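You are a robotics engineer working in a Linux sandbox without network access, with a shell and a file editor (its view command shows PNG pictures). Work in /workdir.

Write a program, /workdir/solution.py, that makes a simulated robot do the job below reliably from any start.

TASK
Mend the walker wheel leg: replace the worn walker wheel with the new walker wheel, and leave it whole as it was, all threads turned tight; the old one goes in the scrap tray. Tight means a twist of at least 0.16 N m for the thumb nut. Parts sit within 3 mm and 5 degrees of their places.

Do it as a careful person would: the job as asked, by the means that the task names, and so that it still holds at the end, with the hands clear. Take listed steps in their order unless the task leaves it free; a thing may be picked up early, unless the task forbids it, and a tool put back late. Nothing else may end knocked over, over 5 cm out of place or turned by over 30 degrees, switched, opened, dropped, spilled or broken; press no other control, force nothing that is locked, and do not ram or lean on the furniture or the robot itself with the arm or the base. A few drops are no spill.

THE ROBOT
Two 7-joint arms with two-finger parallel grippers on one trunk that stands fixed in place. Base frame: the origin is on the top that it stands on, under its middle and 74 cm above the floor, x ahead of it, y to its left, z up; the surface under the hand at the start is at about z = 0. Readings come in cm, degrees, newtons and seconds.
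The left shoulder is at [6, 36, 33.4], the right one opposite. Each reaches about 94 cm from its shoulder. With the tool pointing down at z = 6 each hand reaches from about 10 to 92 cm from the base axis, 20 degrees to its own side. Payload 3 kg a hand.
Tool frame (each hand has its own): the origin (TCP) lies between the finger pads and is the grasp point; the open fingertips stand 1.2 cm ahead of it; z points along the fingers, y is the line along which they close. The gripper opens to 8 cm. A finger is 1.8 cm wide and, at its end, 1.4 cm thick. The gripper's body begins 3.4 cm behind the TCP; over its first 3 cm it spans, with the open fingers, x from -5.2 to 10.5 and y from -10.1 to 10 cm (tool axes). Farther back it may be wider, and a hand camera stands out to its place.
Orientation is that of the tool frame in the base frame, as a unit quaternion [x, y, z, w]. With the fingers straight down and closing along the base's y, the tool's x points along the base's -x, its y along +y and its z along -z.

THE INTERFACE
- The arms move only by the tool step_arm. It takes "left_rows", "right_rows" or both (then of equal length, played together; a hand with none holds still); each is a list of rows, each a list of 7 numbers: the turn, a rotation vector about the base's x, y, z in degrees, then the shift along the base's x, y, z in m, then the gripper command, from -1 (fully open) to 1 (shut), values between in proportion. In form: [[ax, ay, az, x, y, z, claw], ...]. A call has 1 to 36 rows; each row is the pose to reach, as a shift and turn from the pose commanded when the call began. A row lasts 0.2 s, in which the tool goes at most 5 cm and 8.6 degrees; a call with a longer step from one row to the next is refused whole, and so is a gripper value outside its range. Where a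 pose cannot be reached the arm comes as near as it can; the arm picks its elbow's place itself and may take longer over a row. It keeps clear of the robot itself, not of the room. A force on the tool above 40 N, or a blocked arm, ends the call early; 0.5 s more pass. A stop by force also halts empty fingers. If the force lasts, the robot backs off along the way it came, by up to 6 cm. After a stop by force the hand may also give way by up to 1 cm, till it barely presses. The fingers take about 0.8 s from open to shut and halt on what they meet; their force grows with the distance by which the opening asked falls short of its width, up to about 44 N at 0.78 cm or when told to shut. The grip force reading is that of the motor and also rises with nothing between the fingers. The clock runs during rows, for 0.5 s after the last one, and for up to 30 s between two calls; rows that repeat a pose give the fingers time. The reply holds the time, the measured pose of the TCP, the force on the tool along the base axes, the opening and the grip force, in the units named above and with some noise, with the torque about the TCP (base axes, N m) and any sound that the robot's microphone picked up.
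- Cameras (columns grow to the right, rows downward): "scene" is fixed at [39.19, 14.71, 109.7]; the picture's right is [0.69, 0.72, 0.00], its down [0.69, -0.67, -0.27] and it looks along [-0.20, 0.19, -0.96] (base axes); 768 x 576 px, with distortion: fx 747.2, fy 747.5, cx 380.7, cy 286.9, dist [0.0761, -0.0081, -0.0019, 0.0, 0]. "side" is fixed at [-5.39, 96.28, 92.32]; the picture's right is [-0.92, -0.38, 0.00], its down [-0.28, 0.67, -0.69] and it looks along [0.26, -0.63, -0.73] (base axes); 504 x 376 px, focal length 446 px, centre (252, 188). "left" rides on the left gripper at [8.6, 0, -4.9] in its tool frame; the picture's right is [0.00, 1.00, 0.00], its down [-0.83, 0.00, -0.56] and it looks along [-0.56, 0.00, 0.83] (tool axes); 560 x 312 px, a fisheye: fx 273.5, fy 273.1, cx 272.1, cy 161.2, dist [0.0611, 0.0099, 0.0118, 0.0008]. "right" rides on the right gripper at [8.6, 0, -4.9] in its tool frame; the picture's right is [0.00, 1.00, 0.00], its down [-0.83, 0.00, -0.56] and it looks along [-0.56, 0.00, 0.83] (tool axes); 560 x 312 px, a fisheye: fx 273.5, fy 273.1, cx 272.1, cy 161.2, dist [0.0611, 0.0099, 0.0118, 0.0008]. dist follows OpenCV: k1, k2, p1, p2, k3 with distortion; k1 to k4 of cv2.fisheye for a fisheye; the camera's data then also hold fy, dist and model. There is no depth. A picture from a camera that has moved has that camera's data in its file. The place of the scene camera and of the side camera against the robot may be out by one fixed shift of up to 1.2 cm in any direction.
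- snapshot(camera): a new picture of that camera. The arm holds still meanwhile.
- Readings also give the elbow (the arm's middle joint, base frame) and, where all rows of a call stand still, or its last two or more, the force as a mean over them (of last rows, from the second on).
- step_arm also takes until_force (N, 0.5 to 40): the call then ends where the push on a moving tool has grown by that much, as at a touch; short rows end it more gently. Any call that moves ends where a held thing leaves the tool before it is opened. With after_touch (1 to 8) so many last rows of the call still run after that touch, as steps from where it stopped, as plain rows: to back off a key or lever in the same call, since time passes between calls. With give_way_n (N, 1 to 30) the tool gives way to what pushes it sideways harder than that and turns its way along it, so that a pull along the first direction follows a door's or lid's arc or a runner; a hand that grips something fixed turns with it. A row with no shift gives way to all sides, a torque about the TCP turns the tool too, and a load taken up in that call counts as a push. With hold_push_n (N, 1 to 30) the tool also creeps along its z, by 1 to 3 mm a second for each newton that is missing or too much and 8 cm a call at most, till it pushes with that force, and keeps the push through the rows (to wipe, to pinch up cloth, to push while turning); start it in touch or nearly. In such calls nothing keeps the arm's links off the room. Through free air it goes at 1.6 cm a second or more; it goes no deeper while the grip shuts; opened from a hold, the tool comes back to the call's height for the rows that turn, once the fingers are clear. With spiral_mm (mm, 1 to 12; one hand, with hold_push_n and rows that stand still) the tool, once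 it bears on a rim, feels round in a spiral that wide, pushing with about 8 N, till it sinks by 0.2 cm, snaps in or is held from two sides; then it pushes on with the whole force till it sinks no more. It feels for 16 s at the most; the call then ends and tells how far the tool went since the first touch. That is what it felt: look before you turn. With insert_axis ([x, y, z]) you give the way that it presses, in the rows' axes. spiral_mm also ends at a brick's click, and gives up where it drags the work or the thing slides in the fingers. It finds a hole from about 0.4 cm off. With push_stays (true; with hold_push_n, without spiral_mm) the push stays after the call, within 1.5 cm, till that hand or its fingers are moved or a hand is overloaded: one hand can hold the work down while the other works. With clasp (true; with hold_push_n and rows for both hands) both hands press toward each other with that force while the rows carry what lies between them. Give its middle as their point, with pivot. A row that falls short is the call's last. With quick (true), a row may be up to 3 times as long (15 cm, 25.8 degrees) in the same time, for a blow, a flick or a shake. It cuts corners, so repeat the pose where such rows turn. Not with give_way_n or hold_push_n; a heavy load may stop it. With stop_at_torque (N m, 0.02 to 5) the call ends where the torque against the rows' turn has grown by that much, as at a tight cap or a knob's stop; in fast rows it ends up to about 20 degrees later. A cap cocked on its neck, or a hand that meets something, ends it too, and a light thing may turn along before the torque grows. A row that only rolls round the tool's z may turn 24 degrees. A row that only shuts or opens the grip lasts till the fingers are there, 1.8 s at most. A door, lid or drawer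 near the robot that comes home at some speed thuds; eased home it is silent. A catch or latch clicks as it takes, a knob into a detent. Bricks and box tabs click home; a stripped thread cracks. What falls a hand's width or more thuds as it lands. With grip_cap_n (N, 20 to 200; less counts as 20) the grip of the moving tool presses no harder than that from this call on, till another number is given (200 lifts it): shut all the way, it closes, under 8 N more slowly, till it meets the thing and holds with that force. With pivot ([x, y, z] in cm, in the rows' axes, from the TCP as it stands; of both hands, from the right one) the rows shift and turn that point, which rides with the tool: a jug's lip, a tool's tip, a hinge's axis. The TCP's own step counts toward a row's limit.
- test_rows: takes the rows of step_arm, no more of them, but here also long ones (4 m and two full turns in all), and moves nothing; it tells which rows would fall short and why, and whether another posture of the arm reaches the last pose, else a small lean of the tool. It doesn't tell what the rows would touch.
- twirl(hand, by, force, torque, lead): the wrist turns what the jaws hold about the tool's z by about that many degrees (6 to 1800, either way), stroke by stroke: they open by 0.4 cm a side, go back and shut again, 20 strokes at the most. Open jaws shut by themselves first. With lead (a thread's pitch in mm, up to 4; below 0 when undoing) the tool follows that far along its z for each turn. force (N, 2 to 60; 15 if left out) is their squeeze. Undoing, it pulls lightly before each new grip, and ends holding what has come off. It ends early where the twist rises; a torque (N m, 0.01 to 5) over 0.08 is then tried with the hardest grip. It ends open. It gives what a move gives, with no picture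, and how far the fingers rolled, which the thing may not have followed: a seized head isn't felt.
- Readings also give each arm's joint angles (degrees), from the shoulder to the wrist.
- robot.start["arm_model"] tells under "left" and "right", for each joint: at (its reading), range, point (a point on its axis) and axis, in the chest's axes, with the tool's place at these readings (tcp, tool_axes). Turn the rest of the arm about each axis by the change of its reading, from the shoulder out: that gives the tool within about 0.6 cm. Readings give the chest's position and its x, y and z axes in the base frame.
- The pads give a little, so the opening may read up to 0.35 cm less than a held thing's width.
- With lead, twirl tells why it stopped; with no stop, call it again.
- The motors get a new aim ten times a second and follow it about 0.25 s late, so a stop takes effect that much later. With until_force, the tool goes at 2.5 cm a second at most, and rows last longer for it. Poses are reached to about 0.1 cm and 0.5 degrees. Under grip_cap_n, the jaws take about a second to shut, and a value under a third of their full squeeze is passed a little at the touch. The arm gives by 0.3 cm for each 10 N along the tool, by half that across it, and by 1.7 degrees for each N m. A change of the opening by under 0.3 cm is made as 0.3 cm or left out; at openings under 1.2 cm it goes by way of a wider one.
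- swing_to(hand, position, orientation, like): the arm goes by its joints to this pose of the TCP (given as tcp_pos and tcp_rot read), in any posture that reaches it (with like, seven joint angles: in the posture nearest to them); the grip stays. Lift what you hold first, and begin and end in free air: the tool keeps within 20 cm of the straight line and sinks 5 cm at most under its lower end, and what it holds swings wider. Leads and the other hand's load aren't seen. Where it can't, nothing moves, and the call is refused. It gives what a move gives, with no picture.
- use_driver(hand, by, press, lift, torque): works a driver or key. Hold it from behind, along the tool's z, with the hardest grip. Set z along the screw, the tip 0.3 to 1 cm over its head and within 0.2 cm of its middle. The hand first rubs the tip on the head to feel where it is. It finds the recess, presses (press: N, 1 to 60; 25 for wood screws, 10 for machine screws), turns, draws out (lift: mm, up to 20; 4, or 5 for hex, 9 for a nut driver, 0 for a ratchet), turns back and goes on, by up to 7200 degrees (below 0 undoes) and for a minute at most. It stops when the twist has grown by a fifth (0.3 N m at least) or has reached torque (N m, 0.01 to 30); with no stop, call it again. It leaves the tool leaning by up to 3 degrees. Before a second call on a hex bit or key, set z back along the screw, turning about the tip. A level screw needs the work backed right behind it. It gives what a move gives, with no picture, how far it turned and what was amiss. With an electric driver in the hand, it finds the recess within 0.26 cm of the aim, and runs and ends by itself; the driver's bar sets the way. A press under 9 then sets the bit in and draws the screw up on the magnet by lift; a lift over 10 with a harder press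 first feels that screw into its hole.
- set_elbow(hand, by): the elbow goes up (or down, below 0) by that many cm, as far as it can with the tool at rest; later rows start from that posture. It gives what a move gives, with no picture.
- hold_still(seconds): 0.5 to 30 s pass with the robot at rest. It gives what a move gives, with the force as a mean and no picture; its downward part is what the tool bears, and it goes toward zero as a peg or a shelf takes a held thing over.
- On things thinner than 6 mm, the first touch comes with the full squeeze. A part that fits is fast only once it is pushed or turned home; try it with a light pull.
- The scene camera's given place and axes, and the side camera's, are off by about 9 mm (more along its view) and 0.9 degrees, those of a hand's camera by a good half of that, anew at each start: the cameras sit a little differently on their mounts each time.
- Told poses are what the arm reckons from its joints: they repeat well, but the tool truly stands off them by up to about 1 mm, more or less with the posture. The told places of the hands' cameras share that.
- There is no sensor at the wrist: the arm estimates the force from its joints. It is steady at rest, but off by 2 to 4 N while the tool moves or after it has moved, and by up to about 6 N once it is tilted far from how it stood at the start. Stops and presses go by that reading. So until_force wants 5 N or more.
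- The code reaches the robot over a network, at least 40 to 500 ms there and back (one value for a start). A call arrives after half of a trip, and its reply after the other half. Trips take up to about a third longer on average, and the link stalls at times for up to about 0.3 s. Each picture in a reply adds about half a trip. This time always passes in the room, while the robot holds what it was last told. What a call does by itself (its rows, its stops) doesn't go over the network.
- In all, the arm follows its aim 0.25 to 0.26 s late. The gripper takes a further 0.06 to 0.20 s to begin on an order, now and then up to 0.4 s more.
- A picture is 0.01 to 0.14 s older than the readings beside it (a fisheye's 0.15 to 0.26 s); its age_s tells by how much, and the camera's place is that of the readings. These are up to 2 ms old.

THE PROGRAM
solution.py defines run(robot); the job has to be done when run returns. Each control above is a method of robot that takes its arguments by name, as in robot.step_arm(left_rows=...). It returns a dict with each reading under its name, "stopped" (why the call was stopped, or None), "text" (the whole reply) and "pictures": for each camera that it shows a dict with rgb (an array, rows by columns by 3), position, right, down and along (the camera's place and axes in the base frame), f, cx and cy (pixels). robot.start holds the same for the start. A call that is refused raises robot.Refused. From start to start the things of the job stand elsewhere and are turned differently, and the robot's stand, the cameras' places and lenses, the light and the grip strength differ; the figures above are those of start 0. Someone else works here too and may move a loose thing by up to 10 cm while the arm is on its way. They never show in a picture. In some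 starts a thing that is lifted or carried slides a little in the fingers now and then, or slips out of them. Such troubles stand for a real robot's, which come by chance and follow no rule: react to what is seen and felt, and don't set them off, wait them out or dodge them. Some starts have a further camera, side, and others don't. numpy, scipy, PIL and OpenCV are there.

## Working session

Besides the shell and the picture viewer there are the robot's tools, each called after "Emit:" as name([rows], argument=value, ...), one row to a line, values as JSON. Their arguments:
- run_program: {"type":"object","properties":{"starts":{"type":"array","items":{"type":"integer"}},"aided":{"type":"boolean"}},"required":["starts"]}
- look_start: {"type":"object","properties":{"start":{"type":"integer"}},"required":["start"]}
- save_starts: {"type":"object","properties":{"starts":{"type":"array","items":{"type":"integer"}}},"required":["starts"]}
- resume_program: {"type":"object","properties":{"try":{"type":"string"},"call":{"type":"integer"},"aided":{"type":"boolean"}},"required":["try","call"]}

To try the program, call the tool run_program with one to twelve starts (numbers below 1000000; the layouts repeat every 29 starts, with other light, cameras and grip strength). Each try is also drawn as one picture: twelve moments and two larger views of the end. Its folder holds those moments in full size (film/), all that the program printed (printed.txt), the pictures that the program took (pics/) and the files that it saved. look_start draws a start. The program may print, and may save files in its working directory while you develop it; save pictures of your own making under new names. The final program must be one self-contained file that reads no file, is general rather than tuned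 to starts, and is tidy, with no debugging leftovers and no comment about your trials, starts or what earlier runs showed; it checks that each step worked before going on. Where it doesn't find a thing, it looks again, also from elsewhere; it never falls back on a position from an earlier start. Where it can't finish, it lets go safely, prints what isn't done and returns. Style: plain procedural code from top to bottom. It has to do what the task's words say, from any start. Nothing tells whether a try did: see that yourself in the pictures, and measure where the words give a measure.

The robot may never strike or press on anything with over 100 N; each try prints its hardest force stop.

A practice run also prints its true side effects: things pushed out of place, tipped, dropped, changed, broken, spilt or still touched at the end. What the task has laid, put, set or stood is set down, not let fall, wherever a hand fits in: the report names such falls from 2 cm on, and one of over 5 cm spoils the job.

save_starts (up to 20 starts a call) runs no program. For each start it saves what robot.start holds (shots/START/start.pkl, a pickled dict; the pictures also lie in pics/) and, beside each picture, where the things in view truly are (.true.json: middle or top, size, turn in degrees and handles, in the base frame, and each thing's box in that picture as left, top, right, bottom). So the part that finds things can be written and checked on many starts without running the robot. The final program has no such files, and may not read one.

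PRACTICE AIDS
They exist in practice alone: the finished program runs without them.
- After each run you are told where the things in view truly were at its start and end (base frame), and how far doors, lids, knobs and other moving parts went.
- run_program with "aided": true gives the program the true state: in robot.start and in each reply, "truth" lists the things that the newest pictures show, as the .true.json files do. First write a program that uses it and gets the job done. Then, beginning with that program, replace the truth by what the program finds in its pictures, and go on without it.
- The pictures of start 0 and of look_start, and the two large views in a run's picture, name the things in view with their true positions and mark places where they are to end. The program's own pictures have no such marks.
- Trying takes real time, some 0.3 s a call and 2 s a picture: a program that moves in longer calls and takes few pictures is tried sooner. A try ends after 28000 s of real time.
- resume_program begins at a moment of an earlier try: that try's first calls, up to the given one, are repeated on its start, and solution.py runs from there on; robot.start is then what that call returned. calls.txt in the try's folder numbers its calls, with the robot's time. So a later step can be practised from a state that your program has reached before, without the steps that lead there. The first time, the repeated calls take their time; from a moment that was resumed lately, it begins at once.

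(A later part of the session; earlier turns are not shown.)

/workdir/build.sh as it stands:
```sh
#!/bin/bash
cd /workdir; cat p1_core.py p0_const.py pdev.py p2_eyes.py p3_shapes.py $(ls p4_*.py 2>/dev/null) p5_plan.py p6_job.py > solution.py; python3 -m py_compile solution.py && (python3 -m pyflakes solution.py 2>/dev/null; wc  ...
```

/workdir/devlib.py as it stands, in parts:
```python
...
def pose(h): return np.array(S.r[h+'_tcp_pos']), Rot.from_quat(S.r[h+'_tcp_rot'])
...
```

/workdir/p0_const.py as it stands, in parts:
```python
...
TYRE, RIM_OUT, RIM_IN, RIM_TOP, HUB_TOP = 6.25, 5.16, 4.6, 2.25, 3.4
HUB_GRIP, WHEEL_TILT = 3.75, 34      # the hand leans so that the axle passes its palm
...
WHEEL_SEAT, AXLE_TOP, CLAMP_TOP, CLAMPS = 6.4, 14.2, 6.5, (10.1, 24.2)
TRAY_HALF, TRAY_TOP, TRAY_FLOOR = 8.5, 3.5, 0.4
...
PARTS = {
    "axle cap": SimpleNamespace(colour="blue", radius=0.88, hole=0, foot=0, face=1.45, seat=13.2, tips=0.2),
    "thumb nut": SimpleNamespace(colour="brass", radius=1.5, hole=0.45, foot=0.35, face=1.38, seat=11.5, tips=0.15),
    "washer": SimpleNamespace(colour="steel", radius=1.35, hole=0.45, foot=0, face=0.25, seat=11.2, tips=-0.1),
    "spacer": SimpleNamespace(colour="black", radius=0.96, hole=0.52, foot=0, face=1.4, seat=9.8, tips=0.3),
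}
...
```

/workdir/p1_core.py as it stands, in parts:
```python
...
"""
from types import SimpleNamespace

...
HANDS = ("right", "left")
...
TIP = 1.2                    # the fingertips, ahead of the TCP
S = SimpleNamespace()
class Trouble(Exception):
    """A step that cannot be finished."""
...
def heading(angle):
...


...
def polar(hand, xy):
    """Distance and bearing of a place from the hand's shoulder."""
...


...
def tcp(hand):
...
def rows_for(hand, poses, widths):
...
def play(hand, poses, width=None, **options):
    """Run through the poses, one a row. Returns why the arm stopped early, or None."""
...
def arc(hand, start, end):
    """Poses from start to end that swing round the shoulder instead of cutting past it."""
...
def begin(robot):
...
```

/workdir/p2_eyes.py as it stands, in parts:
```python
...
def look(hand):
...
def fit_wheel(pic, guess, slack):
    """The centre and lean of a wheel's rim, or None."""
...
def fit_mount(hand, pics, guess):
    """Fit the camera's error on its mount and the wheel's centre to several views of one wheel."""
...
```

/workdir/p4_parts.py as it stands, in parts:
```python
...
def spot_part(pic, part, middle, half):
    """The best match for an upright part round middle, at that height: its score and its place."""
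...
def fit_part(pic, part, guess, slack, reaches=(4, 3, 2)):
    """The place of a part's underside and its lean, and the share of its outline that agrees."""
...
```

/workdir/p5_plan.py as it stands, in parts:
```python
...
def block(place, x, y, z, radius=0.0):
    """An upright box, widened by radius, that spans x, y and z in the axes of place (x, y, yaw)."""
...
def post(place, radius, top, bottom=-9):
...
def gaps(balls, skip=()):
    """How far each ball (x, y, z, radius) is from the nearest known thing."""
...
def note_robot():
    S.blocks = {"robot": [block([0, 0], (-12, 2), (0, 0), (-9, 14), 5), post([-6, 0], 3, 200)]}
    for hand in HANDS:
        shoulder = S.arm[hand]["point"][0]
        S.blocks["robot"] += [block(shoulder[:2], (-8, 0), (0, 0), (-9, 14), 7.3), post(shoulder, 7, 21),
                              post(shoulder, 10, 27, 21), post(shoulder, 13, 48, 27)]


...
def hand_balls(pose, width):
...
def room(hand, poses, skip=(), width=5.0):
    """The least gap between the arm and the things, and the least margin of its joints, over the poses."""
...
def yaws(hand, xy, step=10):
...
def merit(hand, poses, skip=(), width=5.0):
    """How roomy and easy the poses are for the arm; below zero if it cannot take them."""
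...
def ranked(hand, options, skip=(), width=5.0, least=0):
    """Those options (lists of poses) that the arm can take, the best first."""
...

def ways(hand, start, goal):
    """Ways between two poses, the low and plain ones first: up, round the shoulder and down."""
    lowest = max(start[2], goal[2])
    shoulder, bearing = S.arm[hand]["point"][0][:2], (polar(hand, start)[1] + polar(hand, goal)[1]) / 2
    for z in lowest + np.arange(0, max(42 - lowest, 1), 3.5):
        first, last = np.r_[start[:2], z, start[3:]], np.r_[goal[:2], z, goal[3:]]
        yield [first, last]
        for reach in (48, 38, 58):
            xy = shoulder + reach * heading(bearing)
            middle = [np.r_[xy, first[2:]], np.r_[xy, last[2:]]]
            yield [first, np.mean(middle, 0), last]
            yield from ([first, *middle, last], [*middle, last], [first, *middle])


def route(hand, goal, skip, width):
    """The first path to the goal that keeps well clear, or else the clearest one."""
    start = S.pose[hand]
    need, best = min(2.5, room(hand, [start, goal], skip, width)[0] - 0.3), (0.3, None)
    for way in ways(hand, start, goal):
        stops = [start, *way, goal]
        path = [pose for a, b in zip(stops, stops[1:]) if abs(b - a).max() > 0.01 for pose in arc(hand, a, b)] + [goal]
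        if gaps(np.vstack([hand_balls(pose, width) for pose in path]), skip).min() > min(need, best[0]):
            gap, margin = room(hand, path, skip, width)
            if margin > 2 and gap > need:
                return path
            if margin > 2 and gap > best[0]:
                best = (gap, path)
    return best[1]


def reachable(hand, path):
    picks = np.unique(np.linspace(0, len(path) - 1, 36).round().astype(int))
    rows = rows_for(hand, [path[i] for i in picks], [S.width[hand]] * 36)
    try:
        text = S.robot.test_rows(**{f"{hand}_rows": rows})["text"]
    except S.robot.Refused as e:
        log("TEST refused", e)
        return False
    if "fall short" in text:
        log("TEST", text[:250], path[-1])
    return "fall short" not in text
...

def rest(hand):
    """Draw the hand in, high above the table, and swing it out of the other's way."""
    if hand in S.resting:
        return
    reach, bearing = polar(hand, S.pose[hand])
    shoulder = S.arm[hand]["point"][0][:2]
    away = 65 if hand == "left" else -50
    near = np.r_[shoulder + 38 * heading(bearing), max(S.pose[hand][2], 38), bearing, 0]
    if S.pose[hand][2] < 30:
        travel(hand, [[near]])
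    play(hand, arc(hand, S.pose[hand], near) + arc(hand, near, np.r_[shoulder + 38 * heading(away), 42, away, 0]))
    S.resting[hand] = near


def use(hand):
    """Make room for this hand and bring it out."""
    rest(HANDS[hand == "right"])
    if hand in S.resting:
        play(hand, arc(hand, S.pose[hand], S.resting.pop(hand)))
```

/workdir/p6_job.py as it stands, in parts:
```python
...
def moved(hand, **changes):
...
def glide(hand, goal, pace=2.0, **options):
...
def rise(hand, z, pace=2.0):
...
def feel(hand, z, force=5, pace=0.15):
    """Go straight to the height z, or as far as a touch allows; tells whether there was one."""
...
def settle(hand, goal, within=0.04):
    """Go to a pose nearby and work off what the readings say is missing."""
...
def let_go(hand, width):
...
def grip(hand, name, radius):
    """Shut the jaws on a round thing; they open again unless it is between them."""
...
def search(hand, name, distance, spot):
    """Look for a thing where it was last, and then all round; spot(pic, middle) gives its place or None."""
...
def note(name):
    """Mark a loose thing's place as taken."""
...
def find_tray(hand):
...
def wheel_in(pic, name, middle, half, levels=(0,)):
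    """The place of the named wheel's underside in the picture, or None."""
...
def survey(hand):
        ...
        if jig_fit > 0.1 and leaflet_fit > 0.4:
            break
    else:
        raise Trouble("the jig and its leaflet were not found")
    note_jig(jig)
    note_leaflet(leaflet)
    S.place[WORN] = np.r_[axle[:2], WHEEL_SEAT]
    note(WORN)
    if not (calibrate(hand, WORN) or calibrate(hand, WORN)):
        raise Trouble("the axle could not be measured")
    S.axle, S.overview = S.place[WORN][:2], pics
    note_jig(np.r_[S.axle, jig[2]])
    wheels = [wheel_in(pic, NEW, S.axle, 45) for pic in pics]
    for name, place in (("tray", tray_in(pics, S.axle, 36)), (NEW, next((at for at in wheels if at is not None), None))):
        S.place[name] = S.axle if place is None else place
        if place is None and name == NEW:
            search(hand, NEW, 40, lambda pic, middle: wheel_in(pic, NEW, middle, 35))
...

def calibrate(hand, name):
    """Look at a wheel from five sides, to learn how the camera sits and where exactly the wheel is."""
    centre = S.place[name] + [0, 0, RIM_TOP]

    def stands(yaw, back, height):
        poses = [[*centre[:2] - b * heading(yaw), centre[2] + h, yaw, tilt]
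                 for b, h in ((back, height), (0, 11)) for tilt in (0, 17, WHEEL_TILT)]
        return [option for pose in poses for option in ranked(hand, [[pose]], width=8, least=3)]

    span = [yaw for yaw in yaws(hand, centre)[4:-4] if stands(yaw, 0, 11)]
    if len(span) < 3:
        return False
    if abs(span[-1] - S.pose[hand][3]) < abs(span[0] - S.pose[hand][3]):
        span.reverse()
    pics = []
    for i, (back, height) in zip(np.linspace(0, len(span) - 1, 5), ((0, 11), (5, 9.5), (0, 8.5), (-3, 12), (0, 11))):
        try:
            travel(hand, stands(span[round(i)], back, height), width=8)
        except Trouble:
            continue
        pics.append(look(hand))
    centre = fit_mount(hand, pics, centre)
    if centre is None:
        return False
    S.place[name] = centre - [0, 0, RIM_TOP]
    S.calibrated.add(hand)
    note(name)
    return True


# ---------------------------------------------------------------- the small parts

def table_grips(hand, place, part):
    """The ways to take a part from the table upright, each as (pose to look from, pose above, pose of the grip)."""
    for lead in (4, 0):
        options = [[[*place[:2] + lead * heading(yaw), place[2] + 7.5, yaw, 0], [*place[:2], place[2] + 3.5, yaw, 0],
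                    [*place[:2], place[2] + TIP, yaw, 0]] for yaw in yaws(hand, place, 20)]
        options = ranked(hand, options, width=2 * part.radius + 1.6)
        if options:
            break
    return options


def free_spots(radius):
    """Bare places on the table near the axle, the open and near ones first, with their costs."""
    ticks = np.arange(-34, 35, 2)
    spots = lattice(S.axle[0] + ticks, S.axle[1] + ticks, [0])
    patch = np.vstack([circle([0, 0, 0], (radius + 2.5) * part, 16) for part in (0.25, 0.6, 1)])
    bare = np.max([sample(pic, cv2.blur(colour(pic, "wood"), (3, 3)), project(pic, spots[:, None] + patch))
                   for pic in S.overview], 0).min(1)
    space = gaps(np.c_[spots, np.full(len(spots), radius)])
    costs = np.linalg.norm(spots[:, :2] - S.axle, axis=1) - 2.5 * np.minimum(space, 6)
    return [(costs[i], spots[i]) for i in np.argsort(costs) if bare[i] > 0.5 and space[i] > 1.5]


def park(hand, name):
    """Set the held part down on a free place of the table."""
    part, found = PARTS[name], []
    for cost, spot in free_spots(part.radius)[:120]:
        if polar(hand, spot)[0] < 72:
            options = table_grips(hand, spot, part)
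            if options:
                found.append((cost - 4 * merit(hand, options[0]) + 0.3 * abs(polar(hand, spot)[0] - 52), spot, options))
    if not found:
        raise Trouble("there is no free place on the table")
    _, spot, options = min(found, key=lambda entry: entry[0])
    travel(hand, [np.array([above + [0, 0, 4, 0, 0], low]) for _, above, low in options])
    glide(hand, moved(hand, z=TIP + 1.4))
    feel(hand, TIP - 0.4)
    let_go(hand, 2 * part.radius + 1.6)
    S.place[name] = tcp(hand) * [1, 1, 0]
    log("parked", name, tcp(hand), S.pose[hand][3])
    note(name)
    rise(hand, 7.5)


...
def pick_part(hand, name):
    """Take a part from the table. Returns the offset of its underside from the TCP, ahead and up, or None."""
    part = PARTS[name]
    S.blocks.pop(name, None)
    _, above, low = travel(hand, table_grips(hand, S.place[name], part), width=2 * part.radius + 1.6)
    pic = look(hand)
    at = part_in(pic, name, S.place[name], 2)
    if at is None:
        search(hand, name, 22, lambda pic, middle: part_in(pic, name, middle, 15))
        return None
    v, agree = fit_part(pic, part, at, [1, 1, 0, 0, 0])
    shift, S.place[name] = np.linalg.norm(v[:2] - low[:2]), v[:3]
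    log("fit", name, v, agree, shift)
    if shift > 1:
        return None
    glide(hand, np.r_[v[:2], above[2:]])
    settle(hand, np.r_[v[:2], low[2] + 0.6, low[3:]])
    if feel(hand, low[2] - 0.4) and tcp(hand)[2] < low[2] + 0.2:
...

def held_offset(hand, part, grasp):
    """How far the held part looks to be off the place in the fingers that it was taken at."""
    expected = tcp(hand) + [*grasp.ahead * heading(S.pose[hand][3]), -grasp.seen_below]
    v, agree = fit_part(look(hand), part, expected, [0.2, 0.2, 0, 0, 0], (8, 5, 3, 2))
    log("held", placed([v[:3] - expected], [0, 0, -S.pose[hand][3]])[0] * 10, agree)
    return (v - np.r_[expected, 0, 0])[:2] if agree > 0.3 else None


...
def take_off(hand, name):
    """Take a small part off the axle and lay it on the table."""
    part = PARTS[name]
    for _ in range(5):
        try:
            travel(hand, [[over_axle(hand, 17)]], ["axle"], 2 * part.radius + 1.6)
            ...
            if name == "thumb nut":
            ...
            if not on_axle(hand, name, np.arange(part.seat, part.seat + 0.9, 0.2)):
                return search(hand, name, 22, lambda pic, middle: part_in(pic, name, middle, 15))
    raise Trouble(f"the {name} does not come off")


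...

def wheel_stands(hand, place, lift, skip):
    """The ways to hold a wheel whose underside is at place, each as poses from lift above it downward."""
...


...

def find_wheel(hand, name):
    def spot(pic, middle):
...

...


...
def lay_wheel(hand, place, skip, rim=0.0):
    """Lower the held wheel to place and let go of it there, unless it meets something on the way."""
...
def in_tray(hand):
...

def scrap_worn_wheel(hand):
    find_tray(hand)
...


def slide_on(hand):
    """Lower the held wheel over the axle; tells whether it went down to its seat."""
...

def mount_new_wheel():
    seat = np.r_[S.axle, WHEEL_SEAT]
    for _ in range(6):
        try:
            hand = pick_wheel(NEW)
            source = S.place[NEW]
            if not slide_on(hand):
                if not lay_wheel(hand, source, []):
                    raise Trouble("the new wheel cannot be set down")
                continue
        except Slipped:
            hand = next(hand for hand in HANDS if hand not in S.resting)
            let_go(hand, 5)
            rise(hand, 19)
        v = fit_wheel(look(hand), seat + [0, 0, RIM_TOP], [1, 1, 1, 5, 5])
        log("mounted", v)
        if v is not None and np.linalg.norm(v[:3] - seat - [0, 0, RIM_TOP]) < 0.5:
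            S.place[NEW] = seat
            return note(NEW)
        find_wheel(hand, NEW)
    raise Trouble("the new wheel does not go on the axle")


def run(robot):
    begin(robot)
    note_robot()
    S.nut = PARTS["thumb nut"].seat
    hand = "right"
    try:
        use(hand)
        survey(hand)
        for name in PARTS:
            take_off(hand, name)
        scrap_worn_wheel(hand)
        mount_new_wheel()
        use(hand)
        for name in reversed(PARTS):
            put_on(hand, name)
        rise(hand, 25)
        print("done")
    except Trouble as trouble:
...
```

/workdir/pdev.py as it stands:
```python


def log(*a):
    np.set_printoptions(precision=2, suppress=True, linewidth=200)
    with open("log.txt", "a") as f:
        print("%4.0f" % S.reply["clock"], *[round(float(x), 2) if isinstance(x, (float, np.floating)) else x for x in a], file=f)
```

View /workdir/v/m1.png

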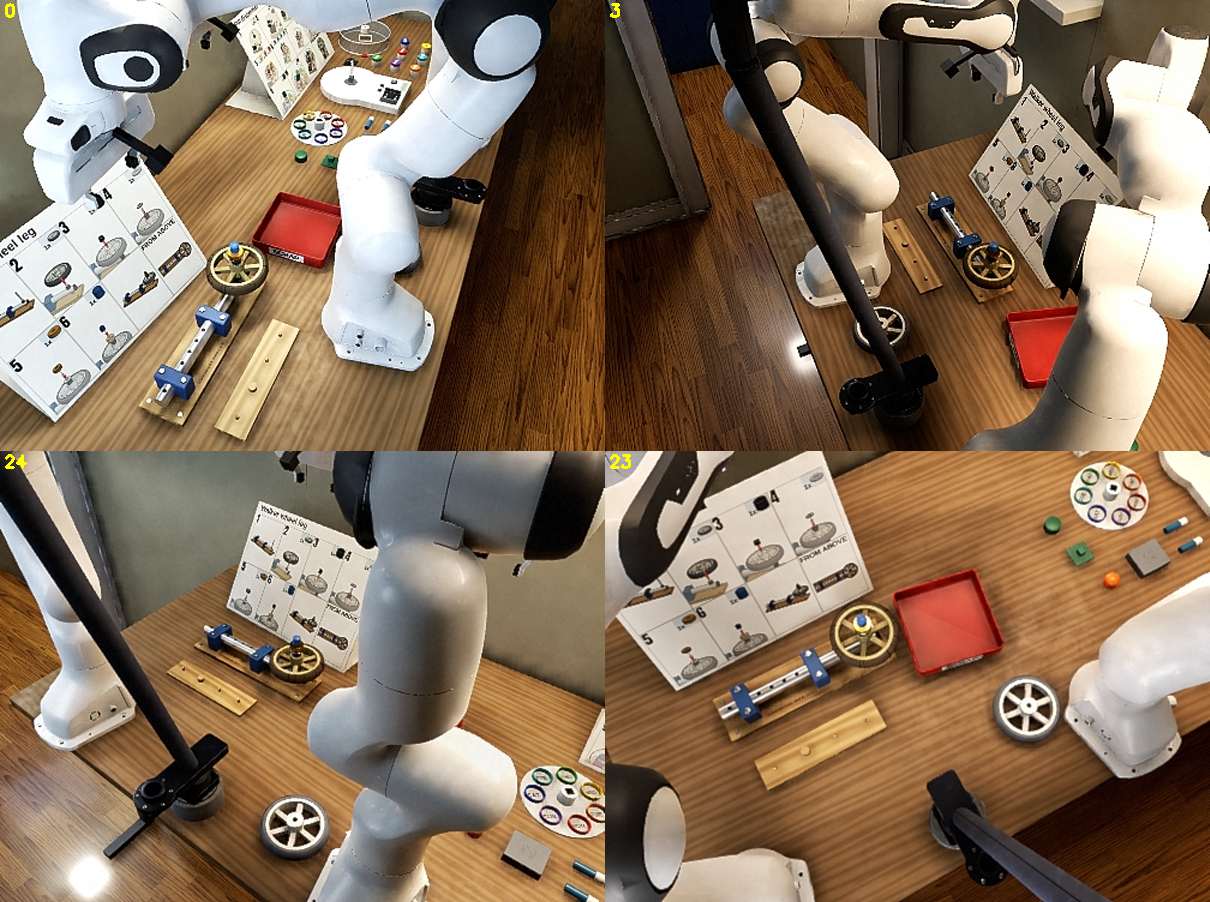

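```bash
cd /workdir && mkdir -p bak && cp p*.py bak/ && python3 - <<'E'
s=open('p5_plan.py').read()
s=s.replace('''    S.blocks = {"robot": [block([0, 0], (-12, 2), (0, 0), (-9, 14), 5), post([-6, 0], 3, 200)]}''',
'''    S.blocks = {"robot": [post([0, 0], 5, 5), block([0, 0], (-12, 3), (0, 0), (-9, 11), 2.5), post([-6, 0], 2, 200)]}''')
a=s.index('def ways(hand'); b=s.index('def rest(hand)')
s=s[:a]+'''def ways(hand, start, goal):
    """Ways between two poses, the low and plain ones first: up, round the shoulder and down."""
    lowest = max(start[2], goal[2])
    shoulder, bearing = S.arm[hand]["point"][0][:2], (polar(hand, start)[1] + polar(hand, goal)[1]) / 2
    for z in lowest + np.arange(0, max(42 - lowest, 1), 3.5):
        first, last = np.r_[start[:2], z, start[3:]], np.r_[goal[:2], z, goal[3:]]
        yield [first, last]
        for xy in (shoulder + reach * heading(bearing) for reach in (48, 38, 58)):
            middle = [np.r_[xy, first[2:]], np.r_[xy, last[2:]]]
            yield [first, np.mean(middle, 0), last]
            yield from ([first, *middle, last], [*middle, last], [first, *middle])
        for ahead in ([10, 0, 0, 0, 0], [20, 0, 0, 0, 0]):
            yield from ([first + ahead, last], [first, last + ahead], [first + ahead, last + ahead])


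def routes(hand, goal, skip, width):
    """Paths to the goal: those that keep well clear as they are found, then the clearest of the others."""
    start = S.pose[hand]
    need, narrow = min(2.5, room(hand, [start, goal], skip, width)[0] - 0.3), []
    for way in ways(hand, start, goal):
        stops = [start, *way, goal]
        path = [pose for a, b in zip(stops, stops[1:]) if abs(b - a).max() > 0.01 for pose in arc(hand, a, b)] + [goal]
        gap = gaps(np.vstack([hand_balls(pose, width) for pose in path]), skip).min()
        if gap > need:
            gap, margin = room(hand, path, skip, width)
            if margin > 2 and gap > need:
                yield path
        elif gap > 0.3:
            narrow.append((gap, path))
    for _, path in sorted(narrow, key=lambda entry: -entry[0])[:12]:
        gap, margin = room(hand, path, skip, width)
        if margin > 2 and gap > 0.3:
            yield path


def objection(hand, path, poses):
    """Why the arm could not take the path, the poses after it and a little play round the last, or None."""
    picks = np.unique(np.linspace(0, len(path) - 1, 28).round().astype(int))
    around = [poses[-1] + [*0.6 * heading(angle), 0, 0, 0] for angle in (0, 90, 180, 270)]
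    rows = rows_for(hand, [path[i] for i in picks] + list(poses[1:]) + around, [S.width[hand]] * 36)
    try:
        text = S.robot.test_rows(**{f"{hand}_rows": rows})["text"]
    except S.robot.Refused as refusal:
        text = f"the rows fall short: {refusal}"
    if "fall short" in text:
        log("TEST", len(rows), text[10:200], path[-1])
    return text if "fall short" in text else None


def travel(hand, options, skip=(), width=None):
    """Go to the first pose of the first option that can be reached, and return that option."""
    for poses in options[:30]:
        for path in islice(routes(hand, poses[0], skip, max(S.width[hand], width or 3)), 12):
            reason = objection(hand, path, poses)
            if not reason and not play(hand, path, width):
                return poses
            if not reason or "no clear posture" in reason:
                break
    raise Trouble(f"the {hand} arm finds no clear way")


'''+s[b:]
s=s.replace('''    rest(HANDS[hand == "right"])
''','''    rest(HANDS[hand == "right"])
    S.hand = hand
''')
open('p5_plan.py','w').write(s)

s=open('p1_core.py').read()
s=s.replace('from types import SimpleNamespace','from itertools import islice\nfrom types import SimpleNamespace')
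open('p1_core.py','w').write(s)

s=open('p6_job.py').read()
# calibrate
s=s.replace('''    if not (calibrate(hand, WORN) or calibrate(hand, WORN)):''','''    if not (calibrate(hand) or calibrate(hand)):''')
a=s.index('def calibrate(hand'); b=s.index('# ---------------------------------------------------------------- the small parts')
s=s[:a]+'''def calibrate(hand):
    """Look at a wheel from five sides, to learn how the camera sits and where exactly the wheel is."""
    def stands(name, yaw, back, height):
        x, y, z = S.place[name] + [0, 0, RIM_TOP]
        poses = [[*[x, y] - b * heading(yaw), z + h, yaw, tilt]
                 for b, h in ((back, height), (0, 11)) for tilt in (0, 17, WHEEL_TILT)]
        return [option for pose in poses for option in ranked(hand, [[pose]], width=8, least=3)]

    spans = {name: [yaw for yaw in yaws(hand, S.place[name])[4:-4] if stands(name, yaw, 0, 11)]
             for name in WHEELS if name in S.place}
    name, span = max(spans.items(), key=lambda item: len(item[1]))
    if len(span) < 3:
        return False
    if abs(span[-1] - S.pose[hand][3]) < abs(span[0] - S.pose[hand][3]):
        span.reverse()
    pics = []
    for i, (back, height) in zip(np.linspace(0, len(span) - 1, 5), ((0, 11), (5, 9.5), (0, 8.5), (-3, 12), (0, 11))):
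        with suppress(Trouble):
            travel(hand, stands(name, span[round(i)], back, height), width=8)
            pics.append(look(hand))
    centre = fit_mount(hand, pics, S.place[name] + [0, 0, RIM_TOP])
    if centre is None:
        return False
    S.place[name] = centre - [0, 0, RIM_TOP]
    S.calibrated.add(hand)
    note(name)
    return True


'''+s[b:]
a=s.index('def table_grips('); b=s.index('def free_spots(')
s=s[:a]+'''def tips_down(tilt):
    """How far the fingertips' lowest corners lie below the TCP."""
    return heading(abs(tilt)) @ [TIP, 0.8]


def table_grips(hand, place, part, tilt=0):
    """The ways to hold a part that lies at place, each as (pose to look from, pose above, pose of the grip)."""
    for lead in (4 - abs(tilt) / 5, 0):
        options = [[[*place[:2] + lead * heading(yaw), place[2] + 7.5, yaw, tilt], [*place[:2], place[2] + 3.5, yaw, tilt],
                    [*place[:2], place[2] + tips_down(tilt), yaw, tilt]] for yaw in yaws(hand, place, 15)]
        options = ranked(hand, options, width=2 * part.radius + 1.6)
        if options:
            break
    return options


'''+s[b:]
a=s.index('def park('); b=s.index('def held_offset(')
s=s[:a]+'''def touch_down(hand, z):
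    """Lower the hand, at last very slowly, to a touch that is due at the height z; tells whether it came there."""
    touched = feel(hand, z + 0.45, pace=0.3) or feel(hand, z - 0.4, pace=0.07)
    return touched and tcp(hand)[2] < z + 0.4


def park(hand, name):
    """Set the held part down on a free place of the table, where an upright hand can take it again."""
    part, tilt, found = PARTS[name], round(S.pose[hand][4]), []
    for cost, spot in free_spots(part.radius)[:100]:
        options = polar(hand, spot)[0] < 72 and table_grips(hand, spot, part)
        if options:
            found.append((cost - 4 * merit(hand, options[0]) + 0.3 * abs(polar(hand, spot)[0] - 52), spot))
    for _, spot in sorted(found, key=lambda entry: entry[0])[:12]:
        with suppress(Trouble):
            travel(hand, [[above + [0, 0, 4, 0, 0], low] for _, above, low in table_grips(hand, spot, part, tilt)[:5]])
            glide(hand, moved(hand, z=4))
            if touch_down(hand, tips_down(tilt) + max(part.tips, 0)):
                let_go(hand, 2 * part.radius + 1.6)
                S.place[name] = tcp(hand) * [1, 1, 0]
                log("parked", name, tcp(hand), S.pose[hand][3])
                note(name)
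                return rise(hand, 7.5)
            log("park: early touch", tcp(hand))
            rise(hand, 7.5)
    raise Trouble("there is no free place on the table")


def part_in(pic, name, middle, half):
    score, at = max((spot_part(pic, PARTS[name], np.r_[middle[:2], z], half) for z in (0,)), key=lambda f: f[0])
    log("part", name, score, at)
    return at if score > 0.55 else None


def find_part(hand, name):
    S.blocks.pop(name, None)
    search(hand, name, 22, lambda pic, middle: part_in(pic, name, middle, 15))


def pick_part(hand, name):
    """Take a part from the table with an upright hand. Returns how it sits in the fingers, or None.

    Where there is no room for that, a leaning hand first brings it out into the open.
    """
    part = PARTS[name]
    S.blocks.pop(name, None)
    for tilt in (0, 15, -15, 30, 45):
        with suppress(Trouble):
            _, above, low = travel(hand, table_grips(hand, S.place[name], part, tilt), width=2 * part.radius + 1.6)
            break
    else:
        raise Trouble(f"the {name} lies out of reach")
    pic = look(hand)
    at = part_in(pic, name, S.place[name], 2)
    if at is None:
        return find_part(hand, name)
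    v, agree = fit_part(pic, part, at, [1, 1, 0, 0, 0])
    shift, S.place[name] = np.linalg.norm(v[:2] - low[:2]), v[:3]
    log("fit", name, v, agree, shift, low)
    if shift > 1:
        return None
    glide(hand, np.r_[v[:2], above[2:]])
    settle(hand, np.r_[v[:2], low[2] + 0.5, low[3:]])
    if touch_down(hand, low[2]):
        floor = tcp(hand)[2]
        glide(hand, moved(hand, xy=v[:2], z=floor + (part.tips if part.tips > 0 else -0.03)))
        seen, agree = fit_part(look(hand), part, v[:3], [0.015, 0.015, 0.2, 0, 0], (5, 3, 2))
        grasp = SimpleNamespace(ahead=(v[:2] - tcp(hand)[:2]) @ heading(low[3]), below=tcp(hand)[2] - floor + TIP,
                                seen_below=tcp(hand)[2] - (seen[2] if agree > 0.3 else v[2]))
        log("ref", name, floor, seen[:3] - v[:3], agree, np.array(list(vars(grasp).values())))
        if grip(hand, name, part.radius):
            rise(hand, low[2] + 6)
            return park(hand, name) if tilt else grasp
    rise(hand, low[2] + 6)
    return None


'''+s[b:]
s=s.replace('''                return search(hand, name, 22, lambda pic, middle: part_in(pic, name, middle, 15))''','''                return find_part(hand, name)''')
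s=s.replace('''        search(hand, name, 22, lambda pic, middle: part_in(pic, name, middle, 15))
    raise Trouble(f"the {name} does not go on the axle")''','''        find_part(hand, name)
    raise Trouble(f"the {name} does not go on the axle")''')
a=s.index('def wheel_stands('); b=s.index('def find_wheel(')
s=s[:a]+'''def wheel_stands(hand, place, lift, skip, aheads=(0,)):
    """The ways to hold a wheel whose underside is at place, each as (high pose, pose above, pose of the grip).

    Close to the robot's own body, the high pose has to lie some way ahead.
    """
    options = [np.array([*place[:2], place[2] + HUB_GRIP, yaw, WHEEL_TILT]) + np.outer([1, 0, 0], [ahead, 0, 0, 0, 0])
               + np.outer([lift, 3, 0], [0, 0, 1, 0, 0]) for yaw in yaws(hand, place) for ahead in aheads]
    return ranked(hand, options, skip)


def is_threaded(name):
    return np.linalg.norm(S.place[name][:2] - S.axle) < 1 and S.place[name][2] > WHEEL_SEAT - 1


def wheel_grips(hand, name):
    """The ways to take the wheel where it is, and the things that they may touch."""
    skip, aheads = ([name, "axle"], [0]) if is_threaded(name) else ([name], [0, 8])
    return wheel_stands(hand, S.place[name], 9, skip, aheads), skip


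def hands_for(name):
    """The hands that have room to take this wheel, the better one first."""
    worth = {}
    for hand in HANDS:
        options, skip = wheel_grips(hand, name)
        if options:
            gap, margin = room(hand, options[0], skip)
            worth[hand] = min(gap, 2.5) + min(margin, 15) / 10 + 0.4 * (hand in S.calibrated) + 0.1 * (hand == S.hand)
    return sorted(worth, key=worth.get, reverse=True)


def pick_wheel(name):
    """Take a wheel by its hub and lift it clear; tells whether that worked."""
    for hand in hands_for(name):
        use(hand)
        if hand in S.calibrated or calibrate(hand) or calibrate(hand):
            with suppress(Trouble):
                high, above, low = travel(hand, *wheel_grips(hand, name), 5)
                break
    else:
        raise Trouble(f"the {name} lies out of reach")
    if is_threaded(name):
        above = high
    glide(hand, above)
    pic = look(hand)
    at = wheel_in(pic, name, S.place[name], 3, [S.place[name][2]])
    v = None if at is None else fit_wheel(pic, at + [0, 0, RIM_TOP], [1, 1, 1, 5, 5])
    log("fit", name, v, hand, high, low)
    if v is not None:
        S.place[name] = v[:3] - [0, 0, RIM_TOP]
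        note(name)
        if np.linalg.norm(S.place[name] + [0, 0, HUB_GRIP] - low[:3]) < 0.7:
            settle(hand, moved(hand, xy=v[:2], z=min(above[2] - 0.5, low[2] + 6)), 0.06)
            feel(hand, low[2], 8, 0.4)
            if tcp(hand)[2] < low[2] + 0.4 and grip(hand, name, 1.5):
                del S.blocks[name]
            rise(hand, above[2], 1)
    glide(hand, high)
    if v is None:
        find_wheel(hand, name)
    return S.held == name


'''+s[b:]
a=s.index('def scrap_worn_wheel('); b=s.index('def slide_on(')
s=s[:a]+'''def lay_aside(hand):
    """Set the held wheel down on a free place of the table."""
    for _, spot in free_spots(TYRE)[:40:4]:
        with suppress(Trouble):
            if lay_wheel(hand, spot, []):
                return
    raise Trouble("there is no free place on the table")


def scrap_worn_wheel():
    find_tray(S.hand)
    for _ in range(10):
        try:
            if not (S.held or pick_wheel(WORN)):
                continue
            if not lay_wheel(S.hand, np.r_[S.place["tray"][:2], TRAY_FLOOR], ["tray"], TRAY_TOP):
                find_tray(S.hand)
                continue
        except Slipped:
            let_go(S.hand, 5)
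            rise(S.hand, 19)
            find_wheel(S.hand, WORN)
        if in_tray(S.hand):
            return
    raise Trouble("the worn wheel does not go in the tray")


'''+s[b:]
a=s.index('def mount_new_wheel(')
s=s[:a]+'''def mount_new_wheel():
    seat = np.r_[S.axle, WHEEL_SEAT]
    for _ in range(12):
        try:
            if not pick_wheel(NEW):
                continue
            if not slide_on(S.hand):
                lay_aside(S.hand)
                continue
        except Slipped:
            let_go(S.hand, 5)
            rise(S.hand, 19)
        v = fit_wheel(look(S.hand), seat + [0, 0, RIM_TOP], [1, 1, 1, 5, 5])
        log("mounted", v)
        if v is not None and np.linalg.norm(v[:3] - seat - [0, 0, RIM_TOP]) < 0.5:
            S.place[NEW] = seat
            return note(NEW)
        find_wheel(S.hand, NEW)
    raise Trouble("the new wheel does not go on the axle")


# ---------------------------------------------------------------- the job

def stand_down(hand):
    """Set down whatever is held, and lift the hand clear."""
    with suppress(Trouble, Slipped):
        if S.held and tcp(hand)[2] > AXLE_TOP + TIP:
            lay_aside(hand) if S.held in WHEELS else park(hand, S.held)
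    with suppress(Slipped):
        if S.held:
            feel(hand, TIP, pace=0.3)
    let_go(hand, max(S.width[hand], 5))
    rise(hand, 22)


def run(robot):
    begin(robot)
    note_robot()
    S.nut = PARTS["thumb nut"].seat
    steps = [("find the things", survey, "right")]
    steps += [(f"take the {name} off", take_off, "right", name) for name in PARTS]
    steps += [("put the worn wheel in the tray", scrap_worn_wheel), ("put the new wheel on", mount_new_wheel)]
    steps += [(f"put the {name} on", put_on, "right", name) for name in reversed(PARTS)]
    try:
        while steps:
            _, step, *arguments = steps[0]
            use("right")
            step(*arguments)
            steps.pop(0)
    except (Trouble, robot.Refused) as trouble:
        log("TROUBLE", trouble)
        print(f"Stopped: {trouble}. Not done:", ", ".join(step[0] for step in steps))
    stand_down(S.hand)
    if not steps:
        print("Done.")
'''
open('p6_job.py','w').write(s)
s=open('p1_core.py').read()
s=s.replace('from itertools import islice','from contextlib import suppress\nfrom itertools import islice')
open('p1_core.py','w').write(s)
E
./build.sh
```

```text
1370 solution.py
```

Emit:
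run_program(starts=[24,3,0,35,33,23,67,48])

```text
start 24: the program ran to its end; ended at 808 s after 489 calls; force stops 0; side effects: none; picture: runs/021_start24/film.png
truly, at the start (base frame, cm): new walker wheel middle [5.9, -18.8, 1.7], turned 86.0 degrees; spacer bush middle [36.0, 4.0, 10.5], turned -90.0 degrees; axle washer middle [36.0, 4.0, 11.3], turned -90.0 degrees; thumb nut middle [36.0, 4.0, 12.2], turned -90.0 degrees; axle cap middle [36.0, 4.0, 14.1], turned -90.0 degrees; worn walker wheel middle [36.0, 4.0, 8.1], turned -90.0 degrees; scrap top [40.6, -22.2, 0.4], turned -105.0 degrees; wheel leaflet middle [57.7, 18.2, 13.3], turned -95.0 degrees; scrap tray middle [40.6, -22.2, 1.8], turned -105.0 degrees; knurled knob middle [41.0, -41.0, 1.0], turned -90.0 degrees; window lid middle [33.0, -42.5, 1.2], turned -90.0 degrees
truly, at the end (base frame, cm): new walker wheel middle [35.9, 4.0, 8.1], turned 159.0 degrees; spacer bush middle [36.0, 4.1, 10.5], turned -121.0 degrees; axle washer middle [36.0, 4.1, 11.3], turned -90.0 degrees; thumb nut middle [36.0, 4.0, 12.2], turned 119.0 degrees; axle cap middle [36.0, 4.0, 14.1], turned -98.0 degrees; worn walker wheel middle [40.6, -22.4, 2.1], turned -107.0 degrees; scrap top [40.6, -22.2, 0.4], turned -105.0 degrees; wheel leaflet middle [57.7, 18.2, 13.3], turned -95.0 degrees; peg board middle [23.5, 20.0, 0.9], turned -90.0 degrees; scrap tray middle [40.6, -22.2, 1.8], turned -105.0 degrees
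Done.

start 3: the program ran to its end; ended at 297 s after 187 calls; force stops 0; side effects: none; picture: runs/021_start3/film.png
truly, at the start (base frame, cm): new walker wheel middle [3.6, 17.5, 1.7], turned 146.0 degrees; spacer bush middle [31.0, 19.0, 10.5], turned -90.0 degrees; axle washer middle [31.0, 19.0, 11.3], turned -90.0 degrees; thumb nut middle [31.0, 19.0, 12.2], turned -90.0 degrees; axle cap middle [31.0, 19.0, 14.1], turned -90.0 degrees; worn walker wheel middle [31.0, 19.0, 8.1], turned -90.0 degrees; scrap top [35.1, -1.8, 0.4], turned -107.0 degrees; wheel leaflet middle [53.5, 33.1, 13.3], turned -93.0 degrees; tablet stand middle [73.1, 56.7, 54.5], turned 85.0 degrees; scrap tray middle [35.1, -1.8, 1.8], turned -107.0 degrees; peg board middle [18.5, 35.0, 0.9], turned -90.0 degrees
truly, at the end (base frame, cm): new walker wheel middle [3.6, 17.5, 1.7], turned 146.0 degrees; spacer bush middle [19.1, 1.0, 0.7], turned 139.0 degrees; axle washer middle [23.0, 9.1, 0.1], turned -147.0 degrees; thumb nut middle [17.0, 17.0, 0.7], turned -39.0 degrees; axle cap middle [17.1, 9.0, 0.9], turned 175.0 degrees; worn walker wheel middle [35.1, -1.7, 2.1], turned -86.0 degrees; scrap top [35.1, -1.8, 0.4], turned -107.0 degrees; scrap tray middle [35.1, -1.8, 1.8], turned -107.0 degrees; knurled knob middle [36.0, -26.0, 1.0], turned -90.0 degrees; window lid middle [28.0, -27.5, 1.2], turned -90.0 degrees; alarm lens middle [20.0, -29.5, 1.2], turned -90.0 degrees; wheel leaflet middle [53.5, 33.1, 13.3], turned -93.0 degrees; cup wheel middle [36.5, -40.5, 1.5], turned -50.0 degrees; battery hatch middle [20.5, -38.5, 1.1], turned -90.0 degrees
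Stopped: the new wheel lies out of reach. Not done: put the new wheel on, put the spacer on, put the washer on, put the thumb nut on, put the axle cap on

start 0: the program ran to its end; ended at 76 s after 103 calls; force stops 0; side effects: none; picture: runs/021_start0/film.png
truly, at the start (base frame, cm): new walker wheel middle [4.1, 16.4, 1.7], turned 166.0 degrees; spacer bush middle [31.0, 39.0, 10.5], turned -90.0 degrees; axle washer middle [31.0, 39.0, 11.3], turned -90.0 degrees; thumb nut middle [31.0, 39.0, 12.2], turned -90.0 degrees; axle cap middle [31.0, 39.0, 14.1], turned -90.0 degrees; worn walker wheel middle [31.0, 39.0, 8.1], turned -90.0 degrees; scrap top [25.8, 19.0, 0.4], turned -177.0 degrees; wheel leaflet middle [53.4, 54.6, 13.3], turned -99.0 degrees; knurled knob middle [36.0, -6.0, 1.0], turned -90.0 degrees
truly, at the end (base frame, cm): new walker wheel middle [4.1, 16.4, 1.7], turned 166.0 degrees; spacer bush middle [31.0, 39.0, 10.5], turned -90.0 degrees; axle washer middle [31.0, 39.0, 11.3], turned -90.0 degrees; thumb nut middle [31.0, 39.0, 12.2], turned -90.0 degrees; axle cap middle [31.0, 39.0, 14.1], turned -90.0 degrees; worn walker wheel middle [31.0, 39.0, 8.1], turned -90.0 degrees; scrap top [25.8, 19.0, 0.4], turned -177.0 degrees; scrap tray middle [25.8, 19.0, 1.8], turned -177.0 degrees; peg board middle [18.5, 55.0, 0.9], turned -90.0 degrees; wheel leaflet middle [53.4, 54.6, 13.3], turned -99.0 degrees
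Stopped: the axle could not be measured. Not done: find the things, take the axle cap off, take the thumb nut off, take the washer off, take the spacer off, put the worn wheel in the tray, put the new wheel on, put the spacer on, put the washer on, put the thumb nut on, put the axle cap on

start 35: the program ran to its end; ended at 376 s after 171 calls; force stops 0; side effects: none; picture: runs/021_start35/film.png
truly, at the start (base frame, cm): new walker wheel middle [8.2, -18.1, 1.7], turned -55.0 degrees; spacer bush middle [36.0, -6.0, 10.5], turned -90.0 degrees; axle washer middle [36.0, -6.0, 11.3], turned -90.0 degrees; thumb nut middle [36.0, -6.0, 12.2], turned -90.0 degrees; axle cap middle [36.0, -6.0, 14.1], turned -90.0 degrees; worn walker wheel middle [36.0, -6.0, 8.1], turned -90.0 degrees; scrap top [52.4, -27.3, 0.4], turned -94.0 degrees; wheel leaflet middle [55.4, 4.5, 13.3], turned -89.0 degrees; scrap tray middle [52.4, -27.3, 1.8], turned -94.0 degrees
truly, at the end (base frame, cm): new walker wheel middle [8.2, -18.1, 1.7], turned -55.0 degrees; spacer bush middle [24.0, -8.0, 0.7], turned -138.0 degrees; axle washer middle [36.0, -27.9, 0.1], turned 175.0 degrees; thumb nut middle [40.0, -17.9, 0.7], turned 95.0 degrees; axle cap middle [33.9, -19.9, 0.9], turned -90.0 degrees; worn walker wheel middle [24.1, -18.0, 1.7], turned -100.0 degrees; scrap top [52.4, -27.3, 0.4], turned -94.0 degrees; peg board middle [23.5, 10.0, 0.9], turned -90.0 degrees; scrap tray middle [52.4, -27.3, 1.8], turned -94.0 degrees; wheel leaflet middle [55.4, 4.5, 13.3], turned -89.0 degrees; window lid middle [33.0, -52.5, 1.2], turned -90.0 degrees; alarm lens middle [25.0, -54.5, 1.2], turned -90.0 degrees; knurled knob middle [41.0, -51.0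, 1.0], turned -90.0 degrees
Stopped: the right arm finds no clear way. Not done: put the worn wheel in the tray, put the new wheel on, put the spacer on, put the washer on, put the thumb nut on, put the axle cap on

start 33: the program ran to its end; ended at 687 s after 360 calls; force stops 0; side effects: none; picture: runs/021_start33/film.png
truly, at the start (base frame, cm): new walker wheel middle [16.3, -5.3, 1.7], turned -31.0 degrees; spacer bush middle [36.0, 14.0, 10.5], turned -90.0 degrees; axle washer middle [36.0, 14.0, 11.3], turned -90.0 degrees; thumb nut middle [36.0, 14.0, 12.2], turned -90.0 degrees; axle cap middle [36.0, 14.0, 14.1], turned -90.0 degrees; worn walker wheel middle [36.0, 14.0, 8.1], turned -90.0 degrees; scrap top [37.8, -2.9, 0.4], turned 102.0 degrees; wheel leaflet middle [59.6, 24.7, 13.3], turned -90.0 degrees; scrap tray middle [37.8, -2.9, 1.8], turned 102.0 degrees
truly, at the end (base frame, cm): new walker wheel middle [36.0, 14.0, 8.1], turned -29.0 degrees; spacer bush middle [36.0, 14.0, 10.5], turned -94.0 degrees; axle washer middle [36.1, 14.0, 11.3], turned -97.0 degrees; thumb nut middle [36.0, 14.0, 12.2], turned 31.0 degrees; axle cap middle [36.0, 14.0, 14.1], turned -127.0 degrees; worn walker wheel middle [37.8, -2.9, 2.1], turned -63.0 degrees; scrap top [37.8, -2.9, 0.4], turned 102.0 degrees; scrap tray middle [37.8, -2.9, 1.8], turned 102.0 degrees; wheel leaflet middle [59.6, 24.7, 13.3], turned -90.0 degrees; peg board middle [23.5, 30.0, 0.9], turned -90.0 degrees
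Done.

start 23: the program ran to its end; ended at 321 s after 187 calls; force stops 0; side effects: none; picture: runs/021_start23/film.png
truly, at the start (base frame, cm): new walker wheel middle [11.1, -21.2, 1.7], turned -156.0 degrees; spacer bush middle [36.0, -1.0, 10.5], turned -90.0 degrees; axle washer middle [36.0, -1.0, 11.3], turned -90.0 degrees; thumb nut middle [36.0, -1.0, 12.2], turned -90.0 degrees; axle cap middle [36.0, -1.0, 14.1], turned -90.0 degrees; worn walker wheel middle [36.0, -1.0, 8.1], turned -90.0 degrees; scrap top [32.7, -16.6, 0.4], turned -101.0 degrees; wheel leaflet middle [55.4, 13.4, 13.3], turned -89.0 degrees; knurled knob middle [41.0, -46.0, 1.0], turned -90.0 degrees; scrap tray middle [32.7, -16.6, 1.8], turned -101.0 degrees; window lid middle [33.0, -47.5, 1.2], turned -90.0 degrees
truly, at the end (base frame, cm): new walker wheel middle [11.1, -21.2, 1.7], turned -156.0 degrees; spacer bush middle [54.0, -17.0, 0.7], turned -88.0 degrees; axle washer middle [18.1, -5.1, 0.1], turned -175.0 degrees; thumb nut middle [11.9, 12.9, 0.7], turned -46.0 degrees; axle cap middle [51.9, -23.0, 0.9], turned -64.0 degrees; worn walker wheel middle [32.6, -16.6, 2.1], turned -133.0 degrees; scrap top [32.7, -16.6, 0.4], turned -101.0 degrees; scrap tray middle [32.7, -16.6, 1.8], turned -101.0 degrees; knurled knob middle [41.0, -46.0, 1.0], turned -90.0 degrees; window lid middle [33.0, -47.5, 1.2], turned -90.0 degrees; alarm lens middle [25.0, -49.5, 1.2], turned -90.0 degrees; peg board middle [23.5, 15.0, 0.9], turned -90.0 degrees; wheel leaflet middle [55.4, 13.4, 13.3], turned -89.0 degrees; battery hatch middle [25.5, -58.5, 1.1], turned -90.0 degrees; dispenser battery middle [29.0, -68.0, 0.7], turned -90.0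 degrees; dispenser battery middle [24.0, -68.0, 0.7], turned -90.0 degrees
Stopped: the new wheel lies out of reach. Not done: put the new wheel on, put the spacer on, put the washer on, put the thumb nut on, put the axle cap on

start 67: the program ran to its end; ended at 770 s after 363 calls; force stops 0; side effects: none; picture: runs/021_start67/film.png
truly, at the start (base frame, cm): new walker wheel middle [8.1, -17.4, 1.7], turned -132.0 degrees; spacer bush middle [31.0, -1.0, 10.5], turned -90.0 degrees; axle washer middle [31.0, -1.0, 11.3], turned -90.0 degrees; thumb nut middle [31.0, -1.0, 12.2], turned -90.0 degrees; axle cap middle [31.0, -1.0, 14.1], turned -90.0 degrees; worn walker wheel middle [31.0, -1.0, 8.1], turned -90.0 degrees; scrap top [37.2, -20.5, 0.4], turned 105.0 degrees; wheel leaflet middle [52.8, 14.7, 13.3], turned -85.0 degrees; scrap tray middle [37.2, -20.5, 1.8], turned 105.0 degrees
truly, at the end (base frame, cm): new walker wheel middle [31.0, -1.0, 8.1], turned -130.0 degrees; spacer bush middle [31.0, -1.0, 10.5], turned -47.0 degrees; axle washer middle [31.0, -0.9, 11.3], turned -91.0 degrees; thumb nut middle [31.0, -1.0, 12.2], turned 26.0 degrees; axle cap middle [31.0, -1.0, 14.1], turned -92.0 degrees; worn walker wheel middle [37.2, -20.6, 2.1], turned -108.0 degrees; scrap top [37.2, -20.5, 0.4], turned 105.0 degrees; scrap tray middle [37.2, -20.5, 1.8], turned 105.0 degrees; wheel leaflet middle [52.8, 14.7, 13.3], turned -85.0 degrees; peg board middle [18.5, 15.0, 0.9], turned -90.0 degrees
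Done.

start 48: the program ran to its end; ended at 522 s after 279 calls; force stops 0; side effects: none; picture: runs/021_start48/film.png
truly, at the start (base frame, cm): new walker wheel middle [20.9, -25.8, 1.7], turned 86.0 degrees; spacer bush middle [36.0, -6.0, 10.5], turned -90.0 degrees; axle washer middle [36.0, -6.0, 11.3], turned -90.0 degrees; thumb nut middle [36.0, -6.0, 12.2], turned -90.0 degrees; axle cap middle [36.0, -6.0, 14.1], turned -90.0 degrees; worn walker wheel middle [36.0, -6.0, 8.1], turned -90.0 degrees; scrap top [49.0, -29.1, 0.4], turned -116.0 degrees; wheel leaflet middle [54.7, 5.4, 13.3], turned -90.0 degrees; scrap tray middle [49.0, -29.1, 1.8], turned -116.0 degrees; knurled knob middle [41.0, -51.0, 1.0], turned -90.0 degrees; window lid middle [33.0, -52.5, 1.2], turned -90.0 degrees; cup wheel middle [41.5, -65.5, 1.5], turned -50.0 degrees
truly, at the end (base frame, cm): new walker wheel middle [35.9, -6.0, 8.1], turned 91.0 degrees; spacer bush middle [36.0, -6.0, 10.5], turned -90.0 degrees; axle washer middle [22.0, -9.9, 0.1], turned 164.0 degrees; thumb nut middle [14.1, 8.1, 0.7], turned 37.0 degrees; axle cap middle [38.1, -18.0, 0.9], turned -105.0 degrees; worn walker wheel middle [48.9, -29.1, 2.1], turned -56.0 degrees; scrap top [49.0, -29.1, 0.4], turned -116.0 degrees; scrap tray middle [49.0, -29.1, 1.8], turned -116.0 degrees; knurled knob middle [41.0, -51.0, 1.0], turned -90.0 degrees; window lid middle [33.0, -52.5, 1.2], turned -90.0 degrees; alarm lens middle [25.0, -54.5, 1.2], turned -90.0 degrees; wheel leaflet middle [54.7, 5.4, 13.3], turned -90.0 degrees; cup wheel middle [41.5, -65.5, 1.5], turned -50.0 degrees; battery hatch middle [25.5, -63.5, 1.1], turned -90.0 degrees
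Stopped: the spacer was not found. Not done: put the spacer on, put the washer on, put the thumb nut on, put the axle cap on
```

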